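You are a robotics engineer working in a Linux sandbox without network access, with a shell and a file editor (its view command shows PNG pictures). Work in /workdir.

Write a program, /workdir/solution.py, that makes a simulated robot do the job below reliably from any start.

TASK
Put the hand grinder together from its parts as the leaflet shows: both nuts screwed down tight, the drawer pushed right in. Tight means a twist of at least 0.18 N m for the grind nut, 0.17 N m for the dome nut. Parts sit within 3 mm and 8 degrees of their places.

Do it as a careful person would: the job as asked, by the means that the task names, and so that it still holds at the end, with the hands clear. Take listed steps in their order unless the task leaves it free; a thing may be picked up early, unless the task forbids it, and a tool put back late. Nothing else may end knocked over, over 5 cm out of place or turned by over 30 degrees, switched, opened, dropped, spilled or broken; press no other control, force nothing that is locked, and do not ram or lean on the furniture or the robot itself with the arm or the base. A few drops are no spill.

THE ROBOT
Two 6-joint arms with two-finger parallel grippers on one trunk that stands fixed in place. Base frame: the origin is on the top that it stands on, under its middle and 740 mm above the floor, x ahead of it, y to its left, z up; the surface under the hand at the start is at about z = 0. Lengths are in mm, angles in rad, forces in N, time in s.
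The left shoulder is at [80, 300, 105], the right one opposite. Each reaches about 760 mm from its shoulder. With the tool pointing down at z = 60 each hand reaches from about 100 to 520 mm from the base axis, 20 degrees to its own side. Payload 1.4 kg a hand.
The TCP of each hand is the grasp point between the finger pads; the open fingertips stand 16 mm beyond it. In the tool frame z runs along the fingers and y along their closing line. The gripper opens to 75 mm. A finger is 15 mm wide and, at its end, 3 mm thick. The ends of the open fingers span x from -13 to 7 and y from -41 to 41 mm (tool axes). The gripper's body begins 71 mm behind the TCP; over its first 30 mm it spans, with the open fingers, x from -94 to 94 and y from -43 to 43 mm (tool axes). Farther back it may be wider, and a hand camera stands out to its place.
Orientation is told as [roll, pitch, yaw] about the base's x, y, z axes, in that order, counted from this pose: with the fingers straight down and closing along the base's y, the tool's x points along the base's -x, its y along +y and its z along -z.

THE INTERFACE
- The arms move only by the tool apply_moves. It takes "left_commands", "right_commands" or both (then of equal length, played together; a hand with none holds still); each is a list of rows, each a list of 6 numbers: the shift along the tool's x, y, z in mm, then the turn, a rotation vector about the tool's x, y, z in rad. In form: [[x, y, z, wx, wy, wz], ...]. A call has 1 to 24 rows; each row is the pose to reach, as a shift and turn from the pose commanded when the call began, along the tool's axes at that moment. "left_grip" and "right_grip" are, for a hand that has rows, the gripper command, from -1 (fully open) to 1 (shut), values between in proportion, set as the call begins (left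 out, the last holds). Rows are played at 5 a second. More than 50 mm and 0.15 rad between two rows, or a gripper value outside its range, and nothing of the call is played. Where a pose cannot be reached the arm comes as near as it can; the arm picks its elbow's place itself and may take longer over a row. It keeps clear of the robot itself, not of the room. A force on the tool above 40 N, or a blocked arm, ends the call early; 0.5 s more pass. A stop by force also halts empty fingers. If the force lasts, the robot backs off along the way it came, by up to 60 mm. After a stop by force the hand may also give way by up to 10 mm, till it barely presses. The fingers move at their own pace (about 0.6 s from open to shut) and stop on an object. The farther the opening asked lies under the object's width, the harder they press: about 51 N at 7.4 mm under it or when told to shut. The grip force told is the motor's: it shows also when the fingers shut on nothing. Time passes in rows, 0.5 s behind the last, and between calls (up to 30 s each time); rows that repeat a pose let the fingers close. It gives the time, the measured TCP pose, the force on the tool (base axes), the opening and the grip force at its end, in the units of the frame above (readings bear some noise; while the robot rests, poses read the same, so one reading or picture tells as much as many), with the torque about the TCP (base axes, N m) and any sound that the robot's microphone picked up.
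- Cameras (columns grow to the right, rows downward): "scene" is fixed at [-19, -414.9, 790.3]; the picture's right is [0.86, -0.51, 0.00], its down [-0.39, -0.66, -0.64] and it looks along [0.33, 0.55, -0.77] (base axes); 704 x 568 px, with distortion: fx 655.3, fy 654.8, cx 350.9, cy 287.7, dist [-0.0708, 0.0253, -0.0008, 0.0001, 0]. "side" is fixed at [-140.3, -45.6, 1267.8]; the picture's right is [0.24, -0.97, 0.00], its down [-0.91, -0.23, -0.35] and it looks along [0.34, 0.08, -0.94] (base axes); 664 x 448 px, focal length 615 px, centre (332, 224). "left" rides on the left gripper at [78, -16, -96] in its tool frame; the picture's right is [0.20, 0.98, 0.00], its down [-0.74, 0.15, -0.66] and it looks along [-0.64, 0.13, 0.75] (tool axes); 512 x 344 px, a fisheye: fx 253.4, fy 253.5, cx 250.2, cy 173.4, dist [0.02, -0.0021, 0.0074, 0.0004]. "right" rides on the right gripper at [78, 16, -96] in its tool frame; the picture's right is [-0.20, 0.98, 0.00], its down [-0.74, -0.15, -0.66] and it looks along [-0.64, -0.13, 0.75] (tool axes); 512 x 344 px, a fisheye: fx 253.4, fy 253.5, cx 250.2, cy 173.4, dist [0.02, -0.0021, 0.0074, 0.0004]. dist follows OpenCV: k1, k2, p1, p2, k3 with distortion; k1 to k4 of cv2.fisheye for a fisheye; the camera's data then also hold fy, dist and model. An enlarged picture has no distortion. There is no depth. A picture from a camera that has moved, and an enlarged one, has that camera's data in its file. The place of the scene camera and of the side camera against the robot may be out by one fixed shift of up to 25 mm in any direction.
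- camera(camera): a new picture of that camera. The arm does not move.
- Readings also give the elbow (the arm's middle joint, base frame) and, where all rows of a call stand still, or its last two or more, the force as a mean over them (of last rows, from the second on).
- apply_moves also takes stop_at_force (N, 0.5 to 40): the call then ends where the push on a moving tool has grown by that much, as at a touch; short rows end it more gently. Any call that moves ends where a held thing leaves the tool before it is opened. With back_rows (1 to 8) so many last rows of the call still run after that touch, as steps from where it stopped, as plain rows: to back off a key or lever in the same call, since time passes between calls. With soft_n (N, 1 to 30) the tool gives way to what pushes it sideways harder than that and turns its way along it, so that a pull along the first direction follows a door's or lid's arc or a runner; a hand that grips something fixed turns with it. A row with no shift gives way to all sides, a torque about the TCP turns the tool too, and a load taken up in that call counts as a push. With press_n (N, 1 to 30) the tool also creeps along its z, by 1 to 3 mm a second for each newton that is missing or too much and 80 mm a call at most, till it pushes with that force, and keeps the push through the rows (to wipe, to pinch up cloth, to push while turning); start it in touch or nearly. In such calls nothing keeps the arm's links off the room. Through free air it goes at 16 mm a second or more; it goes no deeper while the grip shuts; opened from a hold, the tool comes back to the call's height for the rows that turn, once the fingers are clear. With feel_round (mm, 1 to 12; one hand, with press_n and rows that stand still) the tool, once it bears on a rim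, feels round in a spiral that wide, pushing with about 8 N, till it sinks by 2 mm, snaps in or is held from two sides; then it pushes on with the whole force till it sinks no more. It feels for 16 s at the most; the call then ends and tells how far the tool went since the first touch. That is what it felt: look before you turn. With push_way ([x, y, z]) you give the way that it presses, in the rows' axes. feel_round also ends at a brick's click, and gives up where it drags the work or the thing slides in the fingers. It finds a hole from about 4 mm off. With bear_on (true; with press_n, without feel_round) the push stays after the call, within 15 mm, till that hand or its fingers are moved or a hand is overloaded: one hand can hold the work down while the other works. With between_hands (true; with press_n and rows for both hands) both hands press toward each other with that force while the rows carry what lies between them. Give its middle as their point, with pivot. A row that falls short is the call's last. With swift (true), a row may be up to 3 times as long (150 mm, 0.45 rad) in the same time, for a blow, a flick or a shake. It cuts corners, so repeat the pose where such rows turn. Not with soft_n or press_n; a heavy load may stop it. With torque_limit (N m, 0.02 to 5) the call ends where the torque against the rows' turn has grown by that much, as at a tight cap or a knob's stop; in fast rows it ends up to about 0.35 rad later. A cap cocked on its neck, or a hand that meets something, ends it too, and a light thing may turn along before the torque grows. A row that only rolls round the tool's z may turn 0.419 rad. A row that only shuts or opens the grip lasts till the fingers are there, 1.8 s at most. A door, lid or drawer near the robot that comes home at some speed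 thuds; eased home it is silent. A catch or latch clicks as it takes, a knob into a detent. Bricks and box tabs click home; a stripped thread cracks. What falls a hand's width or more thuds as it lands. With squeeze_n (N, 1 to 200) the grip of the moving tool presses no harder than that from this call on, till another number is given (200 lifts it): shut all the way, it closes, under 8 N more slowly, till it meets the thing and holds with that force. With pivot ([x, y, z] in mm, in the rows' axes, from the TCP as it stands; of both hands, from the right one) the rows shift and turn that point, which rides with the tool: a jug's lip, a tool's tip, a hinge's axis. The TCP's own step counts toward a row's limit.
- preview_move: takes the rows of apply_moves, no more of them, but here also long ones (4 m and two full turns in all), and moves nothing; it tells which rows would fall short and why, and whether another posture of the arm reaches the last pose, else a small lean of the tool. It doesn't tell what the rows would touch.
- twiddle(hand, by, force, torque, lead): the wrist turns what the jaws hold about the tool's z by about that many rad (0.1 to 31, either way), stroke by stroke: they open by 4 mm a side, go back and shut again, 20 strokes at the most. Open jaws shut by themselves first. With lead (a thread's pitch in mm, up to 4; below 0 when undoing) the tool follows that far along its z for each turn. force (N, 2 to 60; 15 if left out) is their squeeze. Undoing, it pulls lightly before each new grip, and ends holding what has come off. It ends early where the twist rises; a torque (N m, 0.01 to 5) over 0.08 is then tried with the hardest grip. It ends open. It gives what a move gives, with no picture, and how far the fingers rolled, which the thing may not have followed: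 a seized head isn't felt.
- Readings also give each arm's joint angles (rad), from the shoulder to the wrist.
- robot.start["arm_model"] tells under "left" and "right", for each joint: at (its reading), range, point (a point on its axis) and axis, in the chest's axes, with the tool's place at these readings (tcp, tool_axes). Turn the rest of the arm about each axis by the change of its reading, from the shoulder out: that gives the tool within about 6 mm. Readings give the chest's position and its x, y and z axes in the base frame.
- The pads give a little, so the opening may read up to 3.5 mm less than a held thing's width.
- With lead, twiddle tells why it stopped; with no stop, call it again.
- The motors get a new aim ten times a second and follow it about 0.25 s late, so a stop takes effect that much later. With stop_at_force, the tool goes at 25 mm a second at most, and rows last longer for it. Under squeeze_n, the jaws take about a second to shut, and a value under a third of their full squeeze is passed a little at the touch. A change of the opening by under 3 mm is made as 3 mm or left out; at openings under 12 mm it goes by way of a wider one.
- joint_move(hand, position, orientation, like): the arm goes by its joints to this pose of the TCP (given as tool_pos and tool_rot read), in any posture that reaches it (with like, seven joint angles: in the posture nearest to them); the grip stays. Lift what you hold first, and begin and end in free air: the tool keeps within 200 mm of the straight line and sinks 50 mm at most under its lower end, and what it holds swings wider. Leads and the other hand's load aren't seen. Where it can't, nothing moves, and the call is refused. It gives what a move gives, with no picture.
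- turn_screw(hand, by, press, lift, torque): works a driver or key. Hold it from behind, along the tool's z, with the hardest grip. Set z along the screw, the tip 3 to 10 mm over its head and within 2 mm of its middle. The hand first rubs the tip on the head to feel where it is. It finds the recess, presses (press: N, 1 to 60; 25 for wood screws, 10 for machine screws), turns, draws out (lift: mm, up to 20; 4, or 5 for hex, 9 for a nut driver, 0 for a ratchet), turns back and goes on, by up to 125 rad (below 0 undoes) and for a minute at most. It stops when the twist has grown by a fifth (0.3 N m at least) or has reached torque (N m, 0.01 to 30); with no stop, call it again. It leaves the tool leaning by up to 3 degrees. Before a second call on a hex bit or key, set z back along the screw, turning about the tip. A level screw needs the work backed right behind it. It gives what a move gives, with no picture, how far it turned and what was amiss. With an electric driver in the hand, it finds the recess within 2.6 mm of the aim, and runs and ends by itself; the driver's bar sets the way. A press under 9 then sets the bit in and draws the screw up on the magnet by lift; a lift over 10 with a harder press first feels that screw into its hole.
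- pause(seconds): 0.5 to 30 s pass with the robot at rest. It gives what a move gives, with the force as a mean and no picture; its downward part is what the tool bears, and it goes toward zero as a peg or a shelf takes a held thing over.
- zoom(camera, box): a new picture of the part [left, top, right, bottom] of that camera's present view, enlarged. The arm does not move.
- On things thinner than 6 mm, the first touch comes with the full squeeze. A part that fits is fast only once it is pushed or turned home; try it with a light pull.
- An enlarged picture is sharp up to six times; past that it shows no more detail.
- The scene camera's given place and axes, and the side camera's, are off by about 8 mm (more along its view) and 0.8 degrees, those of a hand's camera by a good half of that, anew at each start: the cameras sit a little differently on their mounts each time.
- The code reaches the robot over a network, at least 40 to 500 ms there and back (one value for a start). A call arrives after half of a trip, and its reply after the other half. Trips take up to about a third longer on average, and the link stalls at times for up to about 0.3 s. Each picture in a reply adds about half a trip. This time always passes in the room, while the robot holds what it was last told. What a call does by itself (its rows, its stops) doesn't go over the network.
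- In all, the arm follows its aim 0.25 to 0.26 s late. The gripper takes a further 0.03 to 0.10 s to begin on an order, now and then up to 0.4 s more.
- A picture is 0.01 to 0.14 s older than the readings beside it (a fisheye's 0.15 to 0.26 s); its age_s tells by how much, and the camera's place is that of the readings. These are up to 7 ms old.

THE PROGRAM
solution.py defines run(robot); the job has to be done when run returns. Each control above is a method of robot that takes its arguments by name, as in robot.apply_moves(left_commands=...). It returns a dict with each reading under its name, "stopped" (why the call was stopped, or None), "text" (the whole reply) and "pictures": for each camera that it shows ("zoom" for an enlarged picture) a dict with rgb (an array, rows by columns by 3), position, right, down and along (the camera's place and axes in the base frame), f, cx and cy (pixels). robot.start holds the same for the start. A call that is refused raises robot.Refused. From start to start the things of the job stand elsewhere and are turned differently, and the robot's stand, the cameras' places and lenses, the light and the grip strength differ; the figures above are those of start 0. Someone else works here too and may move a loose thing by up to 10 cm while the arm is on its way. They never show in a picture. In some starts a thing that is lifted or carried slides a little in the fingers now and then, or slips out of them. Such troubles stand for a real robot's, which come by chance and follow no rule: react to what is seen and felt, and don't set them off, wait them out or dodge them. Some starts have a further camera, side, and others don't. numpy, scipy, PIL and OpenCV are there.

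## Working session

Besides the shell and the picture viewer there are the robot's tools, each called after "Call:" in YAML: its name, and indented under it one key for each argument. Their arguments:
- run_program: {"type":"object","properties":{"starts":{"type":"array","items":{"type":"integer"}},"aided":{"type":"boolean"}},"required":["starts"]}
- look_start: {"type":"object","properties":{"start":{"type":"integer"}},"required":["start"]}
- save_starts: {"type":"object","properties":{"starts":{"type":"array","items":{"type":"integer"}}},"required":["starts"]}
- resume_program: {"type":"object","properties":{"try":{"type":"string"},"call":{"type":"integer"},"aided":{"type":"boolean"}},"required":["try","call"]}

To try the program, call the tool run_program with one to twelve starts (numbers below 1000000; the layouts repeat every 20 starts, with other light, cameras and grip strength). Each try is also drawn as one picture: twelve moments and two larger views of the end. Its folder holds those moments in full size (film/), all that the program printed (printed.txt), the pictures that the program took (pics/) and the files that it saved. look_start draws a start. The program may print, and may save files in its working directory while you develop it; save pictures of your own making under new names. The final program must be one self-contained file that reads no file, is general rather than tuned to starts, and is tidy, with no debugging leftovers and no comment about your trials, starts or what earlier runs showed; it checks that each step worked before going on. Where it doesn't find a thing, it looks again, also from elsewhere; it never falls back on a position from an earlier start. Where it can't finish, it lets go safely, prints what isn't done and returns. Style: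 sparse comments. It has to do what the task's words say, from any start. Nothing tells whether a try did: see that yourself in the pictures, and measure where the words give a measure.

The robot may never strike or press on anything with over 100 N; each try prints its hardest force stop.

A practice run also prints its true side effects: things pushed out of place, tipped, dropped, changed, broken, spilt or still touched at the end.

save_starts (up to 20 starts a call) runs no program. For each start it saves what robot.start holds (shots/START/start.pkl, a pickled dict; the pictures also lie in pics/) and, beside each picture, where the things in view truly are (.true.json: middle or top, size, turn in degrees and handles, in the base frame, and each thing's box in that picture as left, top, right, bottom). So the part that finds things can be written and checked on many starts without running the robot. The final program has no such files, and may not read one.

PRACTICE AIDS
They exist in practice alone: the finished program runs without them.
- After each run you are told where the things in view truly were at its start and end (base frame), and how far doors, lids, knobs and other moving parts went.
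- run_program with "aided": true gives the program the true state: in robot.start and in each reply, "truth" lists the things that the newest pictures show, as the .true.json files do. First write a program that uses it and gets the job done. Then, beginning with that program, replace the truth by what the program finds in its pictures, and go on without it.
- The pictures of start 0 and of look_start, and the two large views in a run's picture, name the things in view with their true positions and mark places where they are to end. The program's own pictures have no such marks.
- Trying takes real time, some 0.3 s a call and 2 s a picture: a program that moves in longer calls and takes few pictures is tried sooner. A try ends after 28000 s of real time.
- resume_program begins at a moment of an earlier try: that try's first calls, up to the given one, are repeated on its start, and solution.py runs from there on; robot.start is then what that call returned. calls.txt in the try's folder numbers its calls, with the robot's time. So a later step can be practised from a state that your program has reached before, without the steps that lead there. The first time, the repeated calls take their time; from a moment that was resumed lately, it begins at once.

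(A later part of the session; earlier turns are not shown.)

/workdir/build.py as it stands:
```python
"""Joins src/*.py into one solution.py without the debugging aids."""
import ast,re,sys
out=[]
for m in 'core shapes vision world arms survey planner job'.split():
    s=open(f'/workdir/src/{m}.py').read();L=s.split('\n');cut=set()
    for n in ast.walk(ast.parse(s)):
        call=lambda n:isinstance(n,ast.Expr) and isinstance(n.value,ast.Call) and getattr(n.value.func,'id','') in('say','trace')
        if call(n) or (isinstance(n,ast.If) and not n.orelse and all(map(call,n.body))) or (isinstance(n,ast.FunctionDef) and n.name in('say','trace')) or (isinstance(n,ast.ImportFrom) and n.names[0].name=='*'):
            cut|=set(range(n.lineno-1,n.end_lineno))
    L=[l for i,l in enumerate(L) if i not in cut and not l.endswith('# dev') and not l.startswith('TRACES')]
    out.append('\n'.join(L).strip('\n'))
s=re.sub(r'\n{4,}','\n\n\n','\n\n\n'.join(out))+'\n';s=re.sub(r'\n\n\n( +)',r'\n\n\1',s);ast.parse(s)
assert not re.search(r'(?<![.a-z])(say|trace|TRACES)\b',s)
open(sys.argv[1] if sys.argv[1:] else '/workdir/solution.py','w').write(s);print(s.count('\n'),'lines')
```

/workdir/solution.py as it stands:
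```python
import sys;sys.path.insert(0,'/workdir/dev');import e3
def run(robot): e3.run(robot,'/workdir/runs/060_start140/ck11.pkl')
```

```bash
cd /workdir; grep -E '^(####|seat crank|stroke|Trying|arc|crank knob)' runs/067_start140/log.txt | sed -E "s/\['[a-z', ]+\]//" | cut -c1-130; grep -A5 '^round' runs/067_start140/log.txt | cut -c1-200 | head -7
```

```text
#### step 11 upset () call 474 cpu 1
seat crank  <b74 b81 b61 b73 c58 c77 c66 c71 c77 c71 c66 c57> [-0.56  1.14  4.59  6.13] 0.61
crank knob right 0.57 23.0 [-0.8  -0.56 -1.61 -0.    0.   -0.  ]
seat crank  <c63 b60 b76 b69!18 b73 c75 c68 c63 c75 c75 c76 c68 c63> [ -0.46   0.64   4.29 -33.38] 0.52
crank knob left 0.83 23.0 [-0.61 -0.15  1.25 -0.   -0.    0.  ]
seat crank  <c56 b85 b73 b70 b73 c82 c50 c82 c76 c82 c82 c75 c60> [ -0.37   0.62   4.63 -72.85] 0.53
crank knob left 0.58 23.0 [-0.41 -0.48 -0.19 -0.   -0.    0.  ]
seat crank  <c63 b56 b73 b67 b74 c82 c60 c81 c71 c82 c81 c70 c59> [  -0.45    0.95    4.45 -110.81] 0.56
crank knob left 0.72 23.0 [-0.68 -0.92  0.73 -0.   -0.    0.  ]
seat crank  <c57 b50 b68 b65 b75 c79 c66 c79 c75 c79 c78 c71 c64> [  -0.09    0.27    4.76 -124.24] 0.56
#### step 12 screw ('dome nut',) call 542 cpu 14
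arc right 0.7 [ 1.74 -0.26]
stroke 0 False True 1.29 turned 1.99 w 21.8 21.8 [-1.22 -0.21  1.22]
stroke 1 False True 0.89 turned 1.99 w 23.0 23.0 [-1.44  0.04 -0.2 ]
stroke 2 False True 0.49 turned 2.0 w 21.8 21.8 [-1.77  0.22 -1.78]
stroke 3 True True 0.1 turned 0.79 w 23.0 23.0 [-1.29  0.17 -0.26]
stroke 4 False False 0.0 turned 1.87 w 23.0 21.8 [-1.26  0.25 -1.99]
stroke 5 True False -0.39 turned 0.31 w 22.7 21.4 [-1.88  2.19 -0.1 ]
stroke 6 True False -0.39 turned 0.31 w 22.7 21.4 [-1.89  1.1   1.12]
stroke 7 True False -0.39 turned 0.33 w 22.7 21.4 [-1.59  2.12  0.83]
#### step 13 forgetful () call 589 cpu 18
#### step 14 check_crank () call 589 cpu 18
seat crank  <b76 b74 b61 b75 c26 c14 c22 c23 c26 c23 c22 c14> [0. 0. 0. 0.] 4.48
seat crank  <b51 b68 b61 b74 c80 c70 c79 c71 c80 c79 c72 c71> [  -1.66    0.61    0.23 -128.15] 0.55
#### step 15 slacken ('dome nut',) call 604 cpu 24
arc right 0.7 [ 1.74 -0.26]
#### step 16 line_up_crank () call 614 cpu 25
seat crank  <b00 h86 l79 d61 b51 b71 b65 b74 c82 c69 c79 c73 c82 c80 c72 c69> [  -1.31    0.6     0.38 -127.31] 0.63
crank knob left 0.6 23.0 [-1.64 -0.27 -0.45  0.    0.01  0.  ]
seat crank  <c60 b73 b73 b64 b72 c86 c54 c83 c74 c86 c84 c74 c54> [ -1.14   1.09   0.25 -86.54] 0.54
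crank knob left 0.57 23.0 [ 0.39 -0.83  0.18  0.    0.    0.  ]
seat crank  <c60 b75 b65!28 b69 b74 c80 c67 c75 c72 c80 c75 c71 c67> [ -0.34   0.35   0.83 -46.53] 0.52
crank knob right 0.59 23.0 [-1.61  0.04 -0.74 -0.01  0.    0.01]
seat crank  <c60 b71 b75 b60!15 b75 c64 c77 c60 c68 c77 c70 c63 c61> [-0.84  0.46  1.05 -6.72] 0.53
crank knob right 0.42 23.0 [-0.07 -0.45 -0.97 -0.   -0.    0.  ]
seat crank  <c60 b76 b78 b63 b76 c59 c79 c66 c73 c79 c72 c65 c58> [-0.65  0.57  0.66  3.1 ] 0.53
#### step 17 screw ('dome nut',) call 674 cpu 38
arc left 0.7 [ 0.31 -1.69]
stroke 0 True True -0.05 turned 0.79 w 22.4 22.4 [0.06 0.65 0.16]
stroke 1 False False -0.05 turned 0.36 w 22.7 21.8 [ 0.97  1.38 -0.7 ]
stroke 2 True False -0.05 turned 0.48 w 23.0 21.4 [-0.86  0.84 -1.4 ]
stroke 3 True False -0.05 turned 0.02 w 22.7 22.7 [-0.65  0.8  -0.06]
stroke 4 True False -0.05 turned 0.03 w 22.7 22.7 [0.14 1.02 0.28]
seat crank  <b77 b72 b62 b74 c63 c79 c66 c74 c79 c74 c67 c62> [-1.18  0.38  0.66  0.84] 0.57
#### step 18 fit ('drawer',) call 714 cpu 43
#### step 19 push_drawer () call 782 cpu 70
#### step 20 check_crank () call 808 cpu 73
seat crank  <b73 b79 b68!15 b74 c62 c84 c65 c71 c84 c72 c65 c62> [-0.71  0.55  0.42  0.9 ] 0.58
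round [0.77 0.61 0.6  0.66 0.57 0.48 0.53 0.55 0.57 0.47 0.48 0.45 0.49 0.4  0.42 0.36 0.39 0.39 0.43 0.44 0.37 0.25 0.27 0.34 0.43 0.59 0.63 0.56 0.38 0.41 0.41 0.4  0.41 0.52 0.49
 0.46 0.42 0.38 0.5  0.48 0.43 0.4  0.37 0.42 0.44 0.5  0.5  0.51 0.44 0.61 0.59 0.54 0.62 0.65 0.72 0.76 0.96 1.72 1.9  1.76 1.17 0.76 0.64 0.66 0.52 0.38 0.49 0.54 0.54 0.41
 0.46 0.45 0.42 0.39 0.39 0.42 0.46 0.47 0.56 0.53 0.5  0.52 0.57 0.56 0.56 0.6  0.68 0.69 0.67 0.64]
seat crank ['ri', 'le', 'sc', 'si'] <b51 b68 b61 b74 c80 c70 c79 c71 c80 c79 c72 c71> [  -1.66    0.61    0.23 -128.15] 0.55
#### step 15 slacken ('dome nut',) call 604 cpu 24
arc right 0.7 [ 1.74 -0.26]
```

```bash
cd /workdir; python3 build.py; python3 dev/lint.py | tail -4; cp solution.py /tmp/built_068.py; rm -rf /tmp/src_068; cp -r src /tmp/src_068; diff /tmp/built_065.py solution.py | grep '^>' | cut -c1-150; python3 -c "import solution"
```

```text
2055 lines
unused globals set()
unused attrs set()
unknown attrs {'WANDER'}
longest [139, 140, 142, 144, 148] double blanks in class 0
>         costs = np.array([self.strain(arm, T @ tools, *conditions) for arm in self.arms]) + extra
>         side, i = np.unravel_index(costs.argmin(), costs.shape)
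>         return costs.min(), self.arms[side], tools[i]
>     def choose_crank_grip(self, sweep):
>         T, tools = self.world.pose("crank"), pinch((84, 0, 25), yaw, tilt, 5)
>         after = [self.strain(arm, T @ spin(Z, sweep) @ tools, HOVER, (28, 42), self.surroundings("crank")) for arm in self.arms]
>         return self.easiest(T, tools, after + np.abs(np.sin(yaw)), HOVER, (28, 42), self.surroundings())
> LEADS = {"hopper": 2 * DEG, "crank": 3 * DEG}  # a nut drags the part under it round a little
> # the pads' height on a nut, and their least heights over its seat, clear of the part below, for running and for tightening
> NUT_GRIPS = {"grind nut": (7, 7, 7), "dome nut": (8.5, 11.2, 9.8)}
>         self.crank_clamped_at, self.crank_drags = np.inf, 0
>         out, (height, running, tightening) = self.misfit(name)[0], NUT_GRIPS[name]
>         firm = out < .5
>             return self.place(name, max(out + height, tightening + min(self.crank_drags, 2) * .7 if firm else running))[:3, 3]
>         at, lead, held, tight, misses = len(yaws) // 2, np.zeros(3), False, 0, 0
>             arm.settle(goal, (2.5, 2.5, 1.5 if out > 2 else 1))
>         """How far the crank is turned against the body. Unless it shows plainly where it was, look all round the shaft."""
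>         world, arm = self.world, self.arms[0]
>         if self.look_at_seat(arm, "crank") < SURE:
>             self.check_body(arm)
>             hub, handle = self.place("crank", 15)[:3, 3], Shape(PIECES["crank"][1:])
>             views = [self.survey.view(camera, hub, 110, 200, world.picture(camera), "crank") for camera in self.cameras(arm)]
>             best = max(self.place("crank", 0, circle(90)), key=lambda T: sum(view.match(handle, T, 4)[0] for view in views))
>             world.put("crank", best, spreads(1, 3), "body")
>             if self.look_at_seat(arm, "crank") < FOUND:
>                 raise Trouble("the crank does not show")
> 
>         def sweep():
>             return np.clip(LEADS["crank"] - self.misfit("crank")[3], -.7, .7)
> 
>         if abs(sweep()) < 2.5 * DEG:
>         cost, arm, grip = self.planner.choose_crank_grip(sweep())
>                 back = world.pose("body") @ spin(Z, np.linspace(0, sweep(), 12)) @ inv(world.pose("body"))
>                 arm.follow(world.joints_for(arm.hand, back @ arm.aim()), pace=3, hold=1)
>                 arm.settle(back[-1] @ goal, (1, 1, 2), 3)
>                 world.put("crank", back[-1] @ world.pose("crank"), spreads(1, 2), "body")
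>             return self.place(name, NUT_GRIPS[name][2])[:3, 3]
>         self.crank_clamped_at, self.crank_drags = -np.inf, self.crank_drags + 1
```

Call:
run_program:
  starts: [161,162,163,164,165,166,167,168,169,170,171,172]

```text
start 161: the program ran to its end; ended at 1341 s after 623 calls; force stops 0; side effects: none; picture: runs/068_start161/film.png
truly, at the start (base frame, mm): hand grinder body middle [390.0, 163.0, 93.0], turned 24.0 degrees; cone burr middle [464.0, 359.0, 14.0], turned -92.0 degrees; ring burr middle [226.0, 167.0, 20.0], turned -160.0 degrees; copper hopper middle [259.0, 383.0, 36.0], turned -59.0 degrees; lock ring middle [279.0, 62.0, 15.0], turned -94.0 degrees; hand grinder crank middle [182.0, 39.0, 18.0], turned -80.0 degrees; hand grinder drawer middle [383.0, -21.0, 31.0], turned 126.0 degrees; grind nut middle [246.0, 103.0, 15.0], turned 22.0 degrees; dome nut middle [280.0, -81.0, 20.0], turned 62.0 degrees; grinder parts board middle [320.0, 169.0, 5.0], turned -85.0 degrees; grinder leaflet middle [588.0, 194.0, 133.0], turned -85.0 degrees; green staff t-shirt middle [335.0, 626.0, 40.0], its own corners (two of the hem, then the upper outer ends) [[410.0, 525.0, 2.0], [214.0, 629.0, 2.0], [222.0, 613.0, 19.0], [387.0, 633.0, 1.0]], the middle of its top edge [257.0, 674.0, 11.0], 14% lying open; coffee filter bag middle [790.0, 296.0, 168.0], turned 107.0 degrees; label roll middle [768.0, 528.0, 189.0], turned 95.0 degrees
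truly, at the end (base frame, mm): hand grinder body middle [390.0, 163.0, 93.0], turned 24.0 degrees; cone burr middle [391.0, 161.0, 85.0], turned -13.0 degrees; ring burr middle [391.0, 161.0, 84.0], turned -167.0 degrees; copper hopper middle [391.0, 160.0, 108.0], turned -154.0 degrees; lock ring middle [390.0, 160.0, 149.0], turned -74.0 degrees; hand grinder crank middle [429.0, 177.0, 172.0], turned 24.0 degrees; hand grinder drawer middle [399.0, 139.0, 45.0], turned 24.0 degrees; grind nut middle [391.0, 160.0, 139.0], turned 46.0 degrees; dome nut middle [391.0, 160.0, 176.0], turned 78.0 degrees; grinder parts board middle [320.0, 169.0, 5.0], turned -85.0 degrees; grinder leaflet middle [588.0, 194.0, 133.0], turned -85.0 degrees
Done: the body turned to where it can be worked on
Done: the cone burr fitted
Trying again: the left arm fell short
Done: the ring burr fitted
Done: the hopper fitted
Done: the grind nut fitted
Done: the grind nut tightened
Done: the lock ring fitted
Done: room made for the crank
Done: the crank fitted
Done: the dome nut fitted
Done: the dome nut run down
Done: the crank lined up
Done: the dome nut tightened
Done: the crank checked
Trying again: the right arm cannot reach
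Done: the drawer fitted
Done: the drawer pushed in
Done: the crank checked again

start 162: the program ran to its end; ended at 1148 s after 591 calls; force stops 0; side effects: none; picture: runs/068_start162/film.png
truly, at the start (base frame, mm): hand grinder body middle [368.0, -41.0, 93.0], turned -91.0 degrees; cone burr middle [304.0, 135.0, 21.0], turned -152.0 degrees; ring burr middle [309.0, 223.0, 16.0], turned 144.0 degrees; copper hopper middle [415.0, 89.0, 36.0], turned -96.0 degrees; lock ring middle [176.0, 16.0, 5.0], turned 162.0 degrees; hand grinder crank middle [225.0, -17.0, 28.0], turned 75.0 degrees; hand grinder drawer middle [412.0, -229.0, 31.0], turned 142.0 degrees; grind nut middle [182.0, -130.0, 12.0], turned 71.0 degrees; dome nut middle [278.0, -275.0, 20.0], turned 28.0 degrees; green staff t-shirt middle [399.0, 412.0, 40.0], its own corners (two of the hem, then the upper outer ends) [[461.0, 303.0, 2.0], [280.0, 430.0, 2.0], [285.0, 413.0, 19.0], [452.0, 413.0, 1.0]], the middle of its top edge [327.0, 470.0, 11.0], 14% lying open; grinder parts board middle [330.0, -40.0, 5.0], turned -91.0 degrees; grinder leaflet middle [602.0, -63.0, 133.0], turned -92.0 degrees
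truly, at the end (base frame, mm): hand grinder body middle [368.0, -42.0, 93.0], turned -90.0 degrees; cone burr middle [365.0, -42.0, 85.0], turned 172.0 degrees; ring burr middle [365.0, -42.0, 84.0], turned 47.0 degrees; copper hopper middle [364.0, -42.0, 108.0], turned -88.0 degrees; lock ring middle [365.0, -42.0, 149.0], turned -68.0 degrees; hand grinder crank middle [365.0, -84.0, 172.0], turned -90.0 degrees; hand grinder drawer middle [342.0, -41.0, 45.0], turned -90.0 degrees; grind nut middle [364.0, -42.0, 139.0], turned -33.0 degrees; dome nut middle [364.0, -42.0, 176.0], turned 108.0 degrees; green staff t-shirt middle [399.0, 412.0, 40.0], its own corners (two of the hem, then the upper outer ends) [[461.0, 303.0, 2.0], [280.0, 430.0, 2.0], [285.0, 413.0, 19.0], [452.0, 413.0, 1.0]], the middle of its top edge [327.0, 469.0, 12.0], 14% lying open; grinder parts board middle [330.0, -40.0, 5.0], turned -91.0 degrees
Done: the body turned to where it can be worked on
Done: the cone burr fitted
Done: the ring burr fitted
Done: the hopper fitted
Done: the grind nut fitted
Done: the grind nut tightened
Done: the lock ring fitted
Done: room made for the crank
Done: the crank fitted
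Done: the dome nut fitted
Done: the dome nut run down
Done: the crank lined up
Done: the dome nut tightened
Done: the crank checked
Done: the drawer fitted
Done: the drawer pushed in
Done: the crank checked again

start 163: the program ran to its end; ended at 391 s after 149 calls; force stops 0; side effects: none; picture: runs/068_start163/film.png
truly, at the start (base frame, mm): hand grinder body middle [384.0, 58.0, 93.0], turned 163.0 degrees; cone burr middle [147.0, 273.0, 16.0], turned 70.0 degrees; ring burr middle [188.0, 8.0, 20.0], turned 110.0 degrees; copper hopper middle [380.0, 239.0, 36.0], turned -138.0 degrees; lock ring middle [246.0, 110.0, 15.0], turned -115.0 degrees; hand grinder crank middle [303.0, -110.0, 28.0], turned -84.0 degrees; hand grinder drawer middle [409.0, -108.0, 31.0], turned -84.0 degrees; grind nut middle [123.0, 4.0, 5.0], turned -39.0 degrees; dome nut middle [147.0, -175.0, 11.0], turned -119.0 degrees; green staff t-shirt middle [333.0, 533.0, 40.0], its own corners (two of the hem, then the upper outer ends) [[410.0, 434.0, 2.0], [213.0, 535.0, 2.0], [220.0, 519.0, 19.0], [385.0, 541.0, 1.0]], the middle of its top edge [254.0, 580.0, 11.0], 14% lying open; grinder leaflet middle [588.0, 114.0, 133.0], turned -87.0 degrees; grinder parts board middle [323.0, 50.0, 5.0], turned -84.0 degrees; label roll middle [767.0, 443.0, 189.0], turned 96.0 degrees; coffee filter bag middle [793.0, 211.0, 168.0], turned 108.0 degrees
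truly, at the end (base frame, mm): hand grinder body middle [401.0, 61.0, 93.0], turned -121.0 degrees; cone burr middle [243.0, -112.0, 24.0], turned 91.0 degrees; ring burr middle [188.0, 8.0, 20.0], turned 110.0 degrees; copper hopper middle [380.0, 239.0, 36.0], turned -138.0 degrees; lock ring middle [246.0, 110.0, 15.0], turned -115.0 degrees; hand grinder crank middle [303.0, -110.0, 28.0], turned -84.0 degrees; hand grinder drawer middle [409.0, -108.0, 31.0], turned -84.0 degrees; grind nut middle [123.0, 4.0, 5.0], turned -39.0 degrees; dome nut middle [147.0, -175.0, 11.0], turned -119.0 degrees; grinder parts board middle [323.0, 50.0, 5.0], turned -84.0 degrees; grinder leaflet middle [588.0, 114.0, 133.0], turned -87.0 degrees
Done: the body turned to where it can be worked on
Trying again: the right arm fell short
Trying again: the right arm fell short
Trying again: no clear way for the right arm
Trying again: the right arm fell short
Trying again: the right arm fell short
Trying again: the right arm fell short
Trying again: the right arm fell short
Trying again: the right arm fell short
Trying again: the right arm fell short
Stopped, as it did not work in several tries. Not done: the cone burr fitted; the ring burr fitted; the hopper fitted; the grind nut fitted; the grind nut tightened; the lock ring fitted; room made for the crank; the crank fitted; the dome nut fitted; the dome nut run down; the crank lined up; the dome nut tightened; the crank checked; the drawer fitted; the drawer pushed in; the crank checked again

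start 164: the program ran to its end; ended at 1326 s after 622 calls; force stops 0; side effects: none; picture: runs/068_start164/film.png
truly, at the start (base frame, mm): hand grinder body middle [338.0, 36.0, 93.0], turned -97.0 degrees; cone burr middle [303.0, 251.0, 21.0], turned -53.0 degrees; ring burr middle [218.0, 180.0, 20.0], turned -91.0 degrees; copper hopper middle [433.0, 230.0, 36.0], turned 170.0 degrees; lock ring middle [235.0, 71.0, 15.0], turned -174.0 degrees; hand grinder crank middle [125.0, 16.0, 13.0], turned 86.0 degrees; hand grinder drawer middle [351.0, -132.0, 31.0], turned -97.0 degrees; grind nut middle [234.0, -38.0, 15.0], turned 154.0 degrees; dome nut middle [234.0, -194.0, 20.0], turned 43.0 degrees; green staff t-shirt middle [408.0, 474.0, 40.0], its own corners (two of the hem, then the upper outer ends) [[461.0, 360.0, 2.0], [291.0, 502.0, 2.0], [295.0, 485.0, 19.0], [461.0, 471.0, 1.0]], the middle of its top edge [342.0, 537.0, 11.0], 14% lying open; grinder parts board middle [300.0, 40.0, 5.0], turned -97.0 degrees; grinder leaflet middle [570.0, 0.0, 133.0], turned -96.0 degrees; label roll middle [812.0, 291.0, 189.0], turned 84.0 degrees
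truly, at the end (base frame, mm): hand grinder body middle [338.0, 35.0, 93.0], turned -97.0 degrees; cone burr middle [334.0, 36.0, 85.0], turned -79.0 degrees; ring burr middle [334.0, 36.0, 84.0], turned -104.0 degrees; copper hopper middle [334.0, 36.0, 108.0], turned 86.0 degrees; lock ring middle [335.0, 36.0, 149.0], turned -165.0 degrees; hand grinder crank middle [331.0, -6.0, 172.0], turned -96.0 degrees; hand grinder drawer middle [312.0, 39.0, 45.0], turned -97.0 degrees; grind nut middle [335.0, 36.0, 139.0], turned 138.0 degrees; dome nut middle [335.0, 36.0, 176.0], turned 78.0 degrees; grinder parts board middle [300.0, 40.0, 5.0], turned -97.0 degrees; green staff t-shirt middle [408.0, 474.0, 40.0], its own corners (two of the hem, then the upper outer ends) [[461.0, 360.0, 2.0], [291.0, 502.0, 2.0], [295.0, 485.0, 19.0], [461.0, 471.0, 1.0]], the middle of its top edge [342.0, 537.0, 11.0], 14% lying open
truly, parts that move: grounds drawer slides from 0 (shut) to 75 (open) mm: 0 at the start, 0 to 0 on the way, 0 at the end
Done: the body turned to where it can be worked on
Done: the cone burr fitted
Done: the ring burr fitted
Done: the hopper fitted
Done: the grind nut fitted
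Done: the grind nut tightened
Done: the lock ring fitted
Done: room made for the crank
Done: the crank fitted
Done: the dome nut fitted
Done: the dome nut run down
Done: the crank lined up
Done: the dome nut tightened
Done: the crank checked
Done: the drawer fitted
Done: the drawer pushed in
Done: the crank checked again

start 165: the program ran to its end; ended at 1215 s after 633 calls; force stops 0; side effects: none; picture: runs/068_start165/film.png
truly, at the start (base frame, mm): hand grinder body middle [384.0, 21.0, 93.0], turned -85.0 degrees; cone burr middle [331.0, 252.0, 21.0], turned -78.0 degrees; ring burr middle [249.0, 7.0, 20.0], turned 43.0 degrees; copper hopper middle [424.0, 227.0, 36.0], turned -85.0 degrees; lock ring middle [311.0, 120.0, 15.0], turned 36.0 degrees; hand grinder crank middle [313.0, -190.0, 28.0], turned 81.0 degrees; hand grinder drawer middle [431.0, -141.0, 31.0], turned -85.0 degrees; grind nut middle [255.0, -92.0, 15.0], turned -85.0 degrees; dome nut middle [228.0, -182.0, 20.0], turned 118.0 degrees; green staff t-shirt middle [349.0, 478.0, 40.0], its own corners (two of the hem, then the upper outer ends) [[426.0, 378.0, 2.0], [228.0, 478.0, 2.0], [236.0, 462.0, 19.0], [401.0, 486.0, 1.0]], the middle of its top edge [270.0, 524.0, 11.0], 14% lying open; grinder parts board middle [346.0, 17.0, 5.0], turned -85.0 degrees; grinder leaflet middle [623.0, 18.0, 133.0], turned -83.0 degrees; label roll middle [784.0, 391.0, 189.0], turned 97.0 degrees; coffee filter bag middle [812.0, 159.0, 168.0], turned 108.0 degrees
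truly, at the end (base frame, mm): hand grinder body middle [384.0, 21.0, 93.0], turned -85.0 degrees; cone burr middle [381.0, 20.0, 85.0], turned -103.0 degrees; ring burr middle [381.0, 20.0, 84.0], turned 34.0 degrees; copper hopper middle [380.0, 21.0, 108.0], turned -83.0 degrees; lock ring middle [381.0, 21.0, 149.0], turned 35.0 degrees; hand grinder crank middle [383.0, -22.0, 172.0], turned -87.0 degrees; hand grinder drawer middle [358.0, 18.0, 45.0], turned -85.0 degrees; grind nut middle [381.0, 20.0, 139.0], turned -74.0 degrees; dome nut middle [381.0, 20.0, 176.0], turned 126.0 degrees; green staff t-shirt middle [349.0, 478.0, 40.0], its own corners (two of the hem, then the upper outer ends) [[426.0, 378.0, 2.0], [228.0, 478.0, 2.0], [236.0, 462.0, 19.0], [401.0, 486.0, 1.0]], the middle of its top edge [270.0, 524.0, 11.0], 14% lying open
Done: the body turned to where it can be worked on
Done: the cone burr fitted
Done: the ring burr fitted
Done: the hopper fitted
Done: the grind nut fitted
Done: the grind nut tightened
Done: the lock ring fitted
Trying again: the drawer is not where it was
Done: room made for the crank
Done: the crank fitted
Done: the dome nut fitted
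Done: the dome nut run down
Done: the crank lined up
Done: the dome nut tightened
Done: the crank checked
Done: the drawer fitted
Done: the drawer pushed in
Done: the crank checked again

start 166: the program ran to its end; ended at 1224 s after 623 calls; force stops 0; side effects: none; picture: runs/068_start166/film.png
truly, at the start (base frame, mm): hand grinder body middle [391.0, 33.0, 93.0], turned 87.0 degrees; cone burr middle [268.0, 24.0, 21.0], turned -110.0 degrees; ring burr middle [205.0, 146.0, 20.0], turned 13.0 degrees; copper hopper middle [276.0, -91.0, 36.0], turned 97.0 degrees; lock ring middle [163.0, 11.0, 5.0], turned -88.0 degrees; hand grinder crank middle [270.0, 203.0, 28.0], turned 100.0 degrees; hand grinder drawer middle [425.0, -136.0, 31.0], turned 35.0 degrees; grind nut middle [192.0, -37.0, 15.0], turned 141.0 degrees; dome nut middle [239.0, -174.0, 20.0], turned -166.0 degrees; green staff t-shirt middle [324.0, 455.0, 40.0], its own corners (two of the hem, then the upper outer ends) [[401.0, 355.0, 2.0], [204.0, 456.0, 2.0], [212.0, 440.0, 19.0], [377.0, 463.0, 1.0]], the middle of its top edge [246.0, 501.0, 11.0], 14% lying open; grinder parts board middle [318.0, -3.0, 5.0], turned -83.0 degrees; grinder leaflet middle [591.0, -15.0, 133.0], turned -82.0 degrees; label printer cover middle [758.0, 471.0, 246.0], turned to -0.0 degrees (shut 0.0, open 100.0); coffee filter bag middle [786.0, 134.0, 168.0], turned 108.0 degrees
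truly, at the end (base frame, mm): hand grinder body middle [397.0, 38.0, 93.0], turned -20.0 degrees; cone burr middle [396.0, 34.0, 85.0], turned -104.0 degrees; ring burr middle [396.0, 35.0, 84.0], turned -1.0 degrees; copper hopper middle [396.0, 35.0, 108.0], turned 160.0 degrees; lock ring middle [395.0, 35.0, 149.0], turned 40.0 degrees; hand grinder crank middle [436.0, 20.0, 172.0], turned -20.0 degrees; hand grinder drawer middle [388.0, 13.0, 45.0], turned -20.0 degrees; grind nut middle [396.0, 34.0, 139.0], turned 170.0 degrees; dome nut middle [396.0, 34.0, 176.0], turned -132.0 degrees; green staff t-shirt middle [324.0, 455.0, 40.0], its own corners (two of the hem, then the upper outer ends) [[401.0, 355.0, 2.0], [204.0, 456.0, 2.0], [212.0, 440.0, 19.0], [377.0, 463.0, 1.0]], the middle of its top edge [246.0, 501.0, 11.0], 14% lying open; grinder parts board middle [318.0, -3.0, 5.0], turned -83.0 degrees
truly, parts that move: label printer cover turns from 0 (shut) to 100 (open) degrees: -0 at the start, -0 to -0 on the way, -0 at the end
Done: the body turned to where it can be worked on
Done: the cone burr fitted
Done: the ring burr fitted
Done: the hopper fitted
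Done: the grind nut fitted
Done: the grind nut tightened
Done: the lock ring fitted
Done: room made for the crank
Done: the crank fitted
Done: the dome nut fitted
Done: the dome nut run down
Done: the crank lined up
Done: the dome nut tightened
Done: the crank checked
Done: the drawer fitted
Done: the drawer pushed in
Done: the crank checked again

start 167: the program ran to its end; ended at 1259 s after 631 calls; force stops 0; side effects: none; picture: runs/068_start167/film.png
truly, at the start (base frame, mm): hand grinder body middle [434.0, 13.0, 93.0], turned -108.0 degrees; cone burr middle [222.0, -36.0, 21.0], turned 148.0 degrees; ring burr middle [244.0, 275.0, 20.0], turned 109.0 degrees; copper hopper middle [388.0, 239.0, 36.0], turned 36.0 degrees; lock ring middle [234.0, 116.0, 15.0], turned -109.0 degrees; hand grinder crank middle [250.0, 32.0, 28.0], turned -31.0 degrees; hand grinder drawer middle [406.0, -119.0, 31.0], turned -96.0 degrees; grind nut middle [283.0, -53.0, 15.0], turned 54.0 degrees; dome nut middle [200.0, -144.0, 20.0], turned 128.0 degrees; green staff t-shirt middle [472.0, 498.0, 40.0], its own corners (two of the hem, then the upper outer ends) [[525.0, 384.0, 2.0], [354.0, 526.0, 2.0], [358.0, 508.0, 19.0], [524.0, 494.0, 1.0]], the middle of its top edge [405.0, 560.0, 11.0], 14% lying open; grinder parts board middle [353.0, 52.0, 5.0], turned -96.0 degrees; grinder leaflet middle [632.0, 21.0, 133.0], turned -97.0 degrees
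truly, at the end (base frame, mm): hand grinder body middle [435.0, 13.0, 93.0], turned -108.0 degrees; cone burr middle [431.0, 14.0, 85.0], turned 118.0 degrees; ring burr middle [431.0, 15.0, 84.0], turned 22.0 degrees; copper hopper middle [431.0, 14.0, 108.0], turned 74.0 degrees; lock ring middle [432.0, 14.0, 149.0], turned -140.0 degrees; hand grinder crank middle [418.0, -26.0, 172.0], turned -109.0 degrees; hand grinder drawer middle [410.0, 20.0, 45.0], turned -108.0 degrees; grind nut middle [431.0, 14.0, 139.0], turned 93.0 degrees; dome nut middle [431.0, 14.0, 176.0], turned 161.0 degrees; grinder parts board middle [353.0, 52.0, 5.0], turned -96.0 degrees
Done: the body turned to where it can be worked on
Done: the cone burr fitted
Done: the ring burr fitted
Done: the hopper fitted
Done: the grind nut fitted
Done: the grind nut tightened
Done: the lock ring fitted
Done: room made for the crank
Done: the crank fitted
Done: the dome nut fitted
Done: the dome nut run down
Done: the crank lined up
Done: the dome nut tightened
Done: the crank checked
Done: the drawer fitted
Done: the drawer pushed in
Done: the crank checked again

start 168: the program ran to its end; ended at 1156 s after 556 calls; force stops 0; side effects: none; picture: runs/068_start168/film.png
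truly, at the start (base frame, mm): hand grinder body middle [395.0, 67.0, 93.0], turned -94.0 degrees; cone burr middle [385.0, 269.0, 21.0], turned 103.0 degrees; ring burr middle [257.0, 97.0, 20.0], turned -3.0 degrees; copper hopper middle [267.0, 308.0, 36.0], turned 125.0 degrees; lock ring middle [253.0, 3.0, 15.0], turned 11.0 degrees; hand grinder crank middle [428.0, 163.0, 28.0], turned -9.0 degrees; hand grinder drawer middle [397.0, -124.0, 31.0], turned 18.0 degrees; grind nut middle [192.0, -7.0, 5.0], turned 104.0 degrees; dome nut middle [189.0, -139.0, 14.0], turned -97.0 degrees; green staff t-shirt middle [434.0, 511.0, 40.0], its own corners (two of the hem, then the upper outer ends) [[493.0, 400.0, 2.0], [315.0, 533.0, 2.0], [320.0, 516.0, 19.0], [487.0, 510.0, 1.0]], the middle of its top edge [364.0, 570.0, 11.0], 14% lying open; grinder parts board middle [357.0, 70.0, 5.0], turned -94.0 degrees; grinder leaflet middle [622.0, 32.0, 133.0], turned -93.0 degrees
truly, at the end (base frame, mm): hand grinder body middle [395.0, 67.0, 93.0], turned -94.0 degrees; cone burr middle [391.0, 67.0, 85.0], turned 144.0 degrees; ring burr middle [391.0, 68.0, 84.0], turned 0.0 degrees; copper hopper middle [391.0, 67.0, 108.0], turned 88.0 degrees; lock ring middle [392.0, 68.0, 149.0], turned 33.0 degrees; hand grinder crank middle [391.0, 25.0, 172.0], turned -92.0 degrees; hand grinder drawer middle [369.0, 69.0, 45.0], turned -94.0 degrees; grind nut middle [392.0, 67.0, 139.0], turned 103.0 degrees; dome nut middle [392.0, 67.0, 176.0], turned 6.0 degrees; grinder parts board middle [357.0, 70.0, 5.0], turned -94.0 degrees
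Done: the body turned to where it can be worked on
Done: the cone burr fitted
Done: the ring burr fitted
Done: the hopper fitted
Done: the grind nut fitted
Done: the grind nut tightened
Done: the lock ring fitted
Done: room made for the crank
Done: the crank fitted
Done: the dome nut fitted
Done: the dome nut run down
Done: the crank lined up
Done: the dome nut tightened
Done: the crank checked
Done: the drawer fitted
Done: the drawer pushed in
Done: the crank checked again

start 169: the program ran to its end; ended at 1371 s after 590 calls; force stops 0; side effects: none; picture: runs/068_start169/film.png
truly, at the start (base frame, mm): hand grinder body middle [344.0, 45.0, 93.0], turned -38.0 degrees; cone burr middle [467.0, 332.0, 16.0], turned -66.0 degrees; ring burr middle [368.0, 223.0, 20.0], turned -107.0 degrees; copper hopper middle [530.0, 175.0, 36.0], turned -65.0 degrees; lock ring middle [77.0, 54.0, 10.0], turned -94.0 degrees; hand grinder crank middle [265.0, 175.0, 28.0], turned 22.0 degrees; hand grinder drawer middle [254.0, -74.0, 31.0], turned -53.0 degrees; grind nut middle [199.0, 109.0, 15.0], turned -123.0 degrees; dome nut middle [115.0, -38.0, 20.0], turned -160.0 degrees; grinder leaflet middle [506.0, -98.0, 133.0], turned -135.0 degrees; grinder parts board middle [333.0, 93.0, 5.0], turned -136.0 degrees; green staff t-shirt middle [700.0, 367.0, 40.0], its own corners (two of the hem, then the upper outer ends) [[667.0, 245.0, 2.0], [627.0, 463.0, 2.0], [619.0, 447.0, 19.0], [738.0, 330.0, 1.0]], the middle of its top edge [688.0, 457.0, 11.0], 14% lying open; coffee filter bag middle [726.0, -195.0, 168.0], turned 56.0 degrees; dripper valve middle [730.0, -374.0, 294.0], turned to 0.0 degrees (shut 0.0, open 90.0); coffee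 filter bag middle [778.0, -248.0, 168.0], turned 50.0 degrees; coffee dripper middle [711.0, -355.0, 356.0], turned 44.0 degrees
truly, at the end (base frame, mm): hand grinder body middle [344.0, 44.0, 93.0], turned -37.0 degrees; cone burr middle [342.0, 41.0, 85.0], turned -156.0 degrees; ring burr middle [342.0, 41.0, 84.0], turned -83.0 degrees; copper hopper middle [342.0, 41.0, 108.0], turned -35.0 degrees; lock ring middle [341.0, 42.0, 149.0], turned 1.0 degrees; hand grinder crank middle [375.0, 16.0, 172.0], turned -38.0 degrees; hand grinder drawer middle [328.0, 23.0, 45.0], turned -37.0 degrees; grind nut middle [342.0, 41.0, 139.0], turned -149.0 degrees; dome nut middle [342.0, 41.0, 176.0], turned 147.0 degrees; grinder leaflet middle [506.0, -98.0, 133.0], turned -135.0 degrees; grinder parts board middle [333.0, 93.0, 5.0], turned -136.0 degrees; coffee dripper middle [711.0, -355.0, 356.0], turned 44.0 degrees
truly, parts that move: dripper valve turns from 0 (shut) to 90 (open) degrees: 0 at the start, 0 to 0 on the way, 0 at the end
Done: the body turned to where it can be worked on
Done: the cone burr fitted
Done: the ring burr fitted
Done: the hopper fitted
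Done: the grind nut fitted
Done: the grind nut tightened
Done: the lock ring fitted
Done: room made for the crank
Done: the crank fitted
Done: the dome nut fitted
Done: the dome nut run down
Done: the crank lined up
Done: the dome nut tightened
Done: the crank checked
Trying again: the drawer is not where it was
Done: the drawer fitted
Done: the drawer pushed in
Done: the crank checked again

start 170: the program ran to its end; ended at 1421 s after 673 calls; force stops 0; side effects: none; picture: runs/068_start170/film.png
truly, at the start (base frame, mm): hand grinder body middle [387.0, 105.0, 93.0], turned 135.0 degrees; cone burr middle [367.0, 426.0, 11.0], turned 27.0 degrees; ring burr middle [288.0, 293.0, 15.0], turned -76.0 degrees; copper hopper middle [536.0, 198.0, 36.0], turned -16.0 degrees; lock ring middle [320.0, 216.0, 15.0], turned -107.0 degrees; hand grinder crank middle [212.0, 117.0, 28.0], turned 129.0 degrees; hand grinder drawer middle [298.0, -31.0, 31.0], turned 61.0 degrees; grind nut middle [273.0, 189.0, 15.0], turned -179.0 degrees; dome nut middle [182.0, 8.0, 20.0], turned 127.0 degrees; grinder parts board middle [376.0, 154.0, 5.0], turned -130.0 degrees; grinder leaflet middle [493.0, -128.0, 133.0], turned -132.0 degrees; green staff t-shirt middle [724.0, 449.0, 40.0], its own corners (two of the hem, then the upper outer ends) [[702.0, 325.0, 2.0], [644.0, 539.0, 2.0], [637.0, 522.0, 19.0], [765.0, 416.0, 1.0]], the middle of its top edge [705.0, 538.0, 11.0], 14% lying open; tower leaflet middle [404.0, -192.0, -187.0], turned -131.0 degrees
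truly, at the end (base frame, mm): hand grinder body middle [394.0, 99.0, 93.0], turned -136.0 degrees; cone burr middle [391.0, 101.0, 85.0], turned -71.0 degrees; ring burr middle [391.0, 101.0, 84.0], turned -136.0 degrees; copper hopper middle [391.0, 101.0, 108.0], turned 45.0 degrees; lock ring middle [392.0, 101.0, 149.0], turned -118.0 degrees; hand grinder crank middle [361.0, 72.0, 172.0], turned -137.0 degrees; hand grinder drawer middle [375.0, 117.0, 45.0], turned -136.0 degrees; grind nut middle [391.0, 101.0, 139.0], turned 156.0 degrees; dome nut middle [391.0, 101.0, 176.0], turned 164.0 degrees; grinder leaflet middle [493.0, -128.0, 133.0], turned -132.0 degrees; grinder parts board middle [376.0, 154.0, 5.0], turned -130.0 degrees
Done: the body turned to where it can be worked on
Done: the cone burr fitted
Trying again: a part slipped out of the left hand
Done: the ring burr fitted
Done: the hopper fitted
Done: the grind nut fitted
Done: the grind nut tightened
Done: the lock ring fitted
Done: room made for the crank
Trying again: the crank is not where it was
Done: the crank fitted
Done: the dome nut fitted
Done: the dome nut run down
Done: the crank lined up
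Done: the dome nut tightened
Done: the crank checked
Done: the drawer fitted
Done: the drawer pushed in
Done: the crank checked again

start 171: the program ran to its end; ended at 1251 s after 657 calls; force stops 0; side effects: none; picture: runs/068_start171/film.png
truly, at the start (base frame, mm): hand grinder body middle [439.0, 20.0, 93.0], turned -87.0 degrees; cone burr middle [240.0, 177.0, 21.0], turned 100.0 degrees; ring burr middle [226.0, 238.0, 20.0], turned -30.0 degrees; copper hopper middle [211.0, 84.0, 36.0], turned 56.0 degrees; lock ring middle [264.0, -60.0, 15.0], turned 140.0 degrees; hand grinder crank middle [442.0, 154.0, 28.0], turned 161.0 degrees; hand grinder drawer middle [418.0, -119.0, 31.0], turned -88.0 degrees; grind nut middle [286.0, -4.0, 15.0], turned -12.0 degrees; dome nut middle [173.0, -150.0, 11.0], turned 104.0 degrees; green staff t-shirt middle [402.0, 467.0, 40.0], its own corners (two of the hem, then the upper outer ends) [[467.0, 359.0, 2.0], [283.0, 482.0, 2.0], [288.0, 465.0, 19.0], [455.0, 469.0, 1.0]], the middle of its top edge [329.0, 522.0, 11.0], 14% lying open; grinder parts board middle [341.0, 43.0, 5.0], turned -88.0 degrees; grinder leaflet middle [614.0, 13.0, 133.0], turned -90.0 degrees
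truly, at the end (base frame, mm): hand grinder body middle [439.0, 19.0, 93.0], turned -87.0 degrees; cone burr middle [435.0, 18.0, 85.0], turned 139.0 degrees; ring burr middle [435.0, 18.0, 84.0], turned -33.0 degrees; copper hopper middle [435.0, 19.0, 108.0], turned 95.0 degrees; lock ring middle [435.0, 19.0, 149.0], turned 163.0 degrees; hand grinder crank middle [439.0, -23.0, 172.0], turned -86.0 degrees; hand grinder drawer middle [413.0, 18.0, 45.0], turned -87.0 degrees; grind nut middle [435.0, 19.0, 139.0], turned -6.0 degrees; dome nut middle [435.0, 19.0, 176.0], turned -143.0 degrees; grinder parts board middle [341.0, 42.0, 5.0], turned -88.0 degrees; green staff t-shirt middle [402.0, 467.0, 40.0], its own corners (two of the hem, then the upper outer ends) [[467.0, 359.0, 2.0], [283.0, 482.0, 2.0], [288.0, 465.0, 19.0], [455.0, 469.0, 1.0]], the middle of its top edge [329.0, 522.0, 11.0], 14% lying open
Done: the body turned to where it can be worked on
Done: the cone burr fitted
Done: the ring burr fitted
Done: the hopper fitted
Done: the grind nut fitted
Done: the grind nut tightened
Done: the lock ring fitted
Done: room made for the crank
Done: the crank fitted
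Done: the dome nut fitted
Done: the dome nut run down
Done: the crank lined up
Done: the dome nut tightened
Done: the crank checked
Done: the drawer fitted
Done: the drawer pushed in
Done: the crank checked again

start 172: the program ran to its end; ended at 1140 s after 607 calls; force stops 0; side effects: none; picture: runs/068_start172/film.png
truly, at the start (base frame, mm): hand grinder body middle [382.0, 20.0, 93.0], turned 170.0 degrees; cone burr middle [219.0, 159.0, 21.0], turned -94.0 degrees; ring burr middle [299.0, 255.0, 20.0], turned 123.0 degrees; copper hopper middle [388.0, 168.0, 36.0], turned -94.0 degrees; lock ring middle [259.0, 4.0, 15.0], turned 51.0 degrees; hand grinder crank middle [192.0, -158.0, 28.0], turned -6.0 degrees; hand grinder drawer middle [378.0, -151.0, 31.0], turned -139.0 degrees; grind nut middle [242.0, -83.0, 15.0], turned -24.0 degrees; dome nut middle [246.0, -206.0, 20.0], turned -94.0 degrees; green staff t-shirt middle [411.0, 442.0, 40.0], its own corners (two of the hem, then the upper outer ends) [[475.0, 334.0, 2.0], [292.0, 459.0, 2.0], [298.0, 442.0, 19.0], [464.0, 444.0, 1.0]], the middle of its top edge [339.0, 499.0, 11.0], 14% lying open; grinder leaflet middle [603.0, 92.0, 133.0], turned -91.0 degrees; grinder parts board middle [326.0, 12.0, 5.0], turned -94.0 degrees
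truly, at the end (base frame, mm): hand grinder body middle [383.0, 19.0, 93.0], turned 170.0 degrees; cone burr middle [384.0, 22.0, 85.0], turned -105.0 degrees; ring burr middle [384.0, 23.0, 84.0], turned 72.0 degrees; copper hopper middle [383.0, 23.0, 108.0], turned 172.0 degrees; lock ring middle [385.0, 23.0, 149.0], turned 25.0 degrees; hand grinder crank middle [342.0, 31.0, 172.0], turned 168.0 degrees; hand grinder drawer middle [388.0, 45.0, 45.0], turned 170.0 degrees; grind nut middle [384.0, 23.0, 139.0], turned -11.0 degrees; dome nut middle [384.0, 23.0, 176.0], turned -52.0 degrees; green staff t-shirt middle [411.0, 442.0, 40.0], its own corners (two of the hem, then the upper outer ends) [[475.0, 334.0, 2.0], [292.0, 459.0, 2.0], [298.0, 442.0, 19.0], [464.0, 444.0, 1.0]], the middle of its top edge [339.0, 499.0, 11.0], 14% lying open; grinder parts board middle [326.0, 12.0, 5.0], turned -94.0 degrees
Done: the body turned to where it can be worked on
Done: the cone burr fitted
Done: the ring burr fitted
Done: the hopper fitted
Done: the grind nut fitted
Done: the grind nut tightened
Trying again: the lock ring does not show between the fingers
Trying again: the lock ring is not where it was
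Done: the lock ring fitted
Done: room made for the crank
Done: the crank fitted
Done: the dome nut fitted
Done: the dome nut run down
Done: the crank lined up
Done: the dome nut tightened
Done: the crank checked
Done: the drawer fitted
Done: the drawer pushed in
Done: the crank checked again
```

View /workdir/runs/068_start163/film.png

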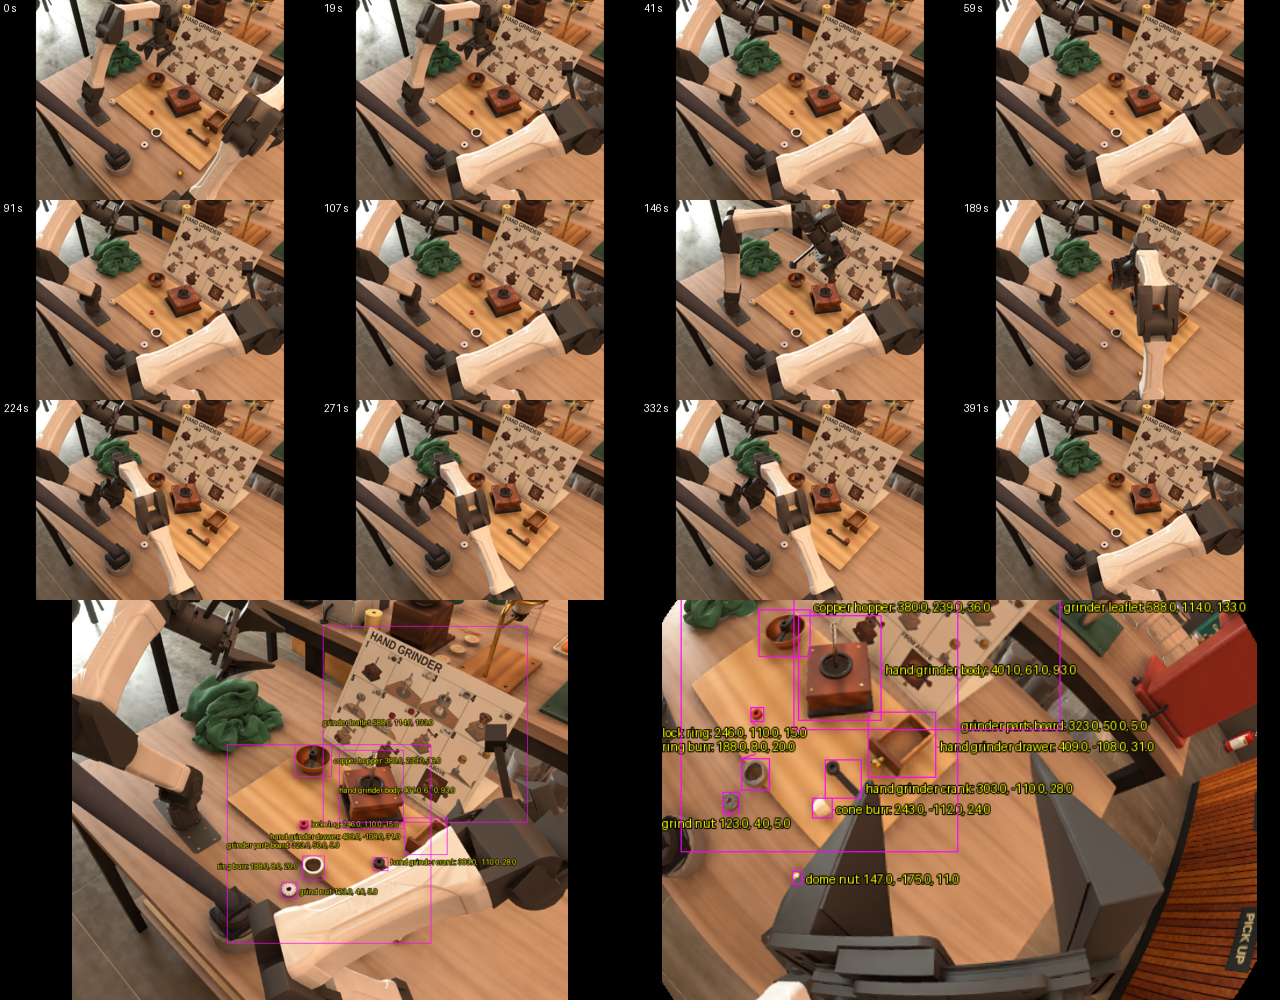

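```bash
cd /workdir; cmp solution.py /tmp/built_068.py && echo same; sed -n 60,150p runs/068_start163/calls.txt | awk '{printf "%s%s:%d ",$1,substr($4,1,1),$2}'; echo; sed -n 100,150p runs/068_start163/calls.txt | awk 'NF>4' | cut -c1-220 | head; ls runs/068_start163/film; grep -l 'fell short' runs/0[56]*/printed.txt runs/0[56]*/log.txt 2>/dev/null | tr '\n' ' '
```

```text
same
60a:128 61a:130 62a:131 63a:132 64a:137 65a:141 66a:143 67a:145 68a:151 69c:151 70c:152 71c:153 72c:154 73z:162 74z:163 75z:164 76z:164 77z:164 78a:189 79a:192 80z:192 81a:194 82z:194 83a:196 84a:197 85a:200 86a:202 87z:202 88z:202 89a:212 90j:212 91a:213 92a:214 93z:214 94z:215 95a:224 96j:224 97a:225 98a:226 99z:226 100z:227 101a:239 102a:240 103z:240 104z:240 105a:250 106j:251 107a:251 108a:252 109z:252 110z:253 111a:260 112j:261 113a:262 114a:263 115z:263 116z:264 117a:270 118j:271 119a:272 120a:273 121z:273 122z:273 123a:285 124j:286 125a:286 126a:287 127z:287 128z:288 129a:298 130j:299 131a:300 132a:301 133z:301 134a:332 135j:333 136a:334 137a:334 138z:335 139a:370 140a:372 141z:372 142a:375 143a:376 144a:377 145a:379 146a:380 147z:380 148a:387 149a:391 
00_0s.png
01_19s.png
02_41s.png
03_59s.png
04_91s.png
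05_107s.png
06_146s.png
07_189s.png
08_224s.png
09_271s.png
10_332s.png
11_391s.png
runs/051_start105/printed.txt runs/056_start103/printed.txt runs/057_start121/printed.txt runs/068_start161/printed.txt runs/068_start163/printed.txt runs/056_start103/log.txt runs/057_start121/log.txt 
```

```bash
cd /workdir; grep -n 'say(' src/arms.py; grep -h -B2 'fell short' runs/056_start103/log.txt runs/057_start121/log.txt | cut -c1-420; cat > solution.py <<'E'
def run(robot):
    print(robot.start['text'][:900]); print(robot.start['left_joint angles'],robot.start['right_joint angles'],robot.start['right_tool_pos'])
E
```

```text
67:                say("stopped:", reply["stopped"] or reply["text"].split("out of reach")[1][:200])
right joints allow a turn about the tool's z of: [2.793, -1.222]
chest position: [-0.
Trying again: the right arm fell short
--
right joints allow a turn about the tool's z of: [2.967, -1.222]
chest position: [-0
Trying again: the right arm fell short
--
right joints allow a turn about the tool's z of: [0.349, -0.175]
chest position: [
Trying again: the right arm fell short
--
right_tool_rot: [0.78, 0.777, -1.592]
right_f
Trying again: the left arm fell short
```

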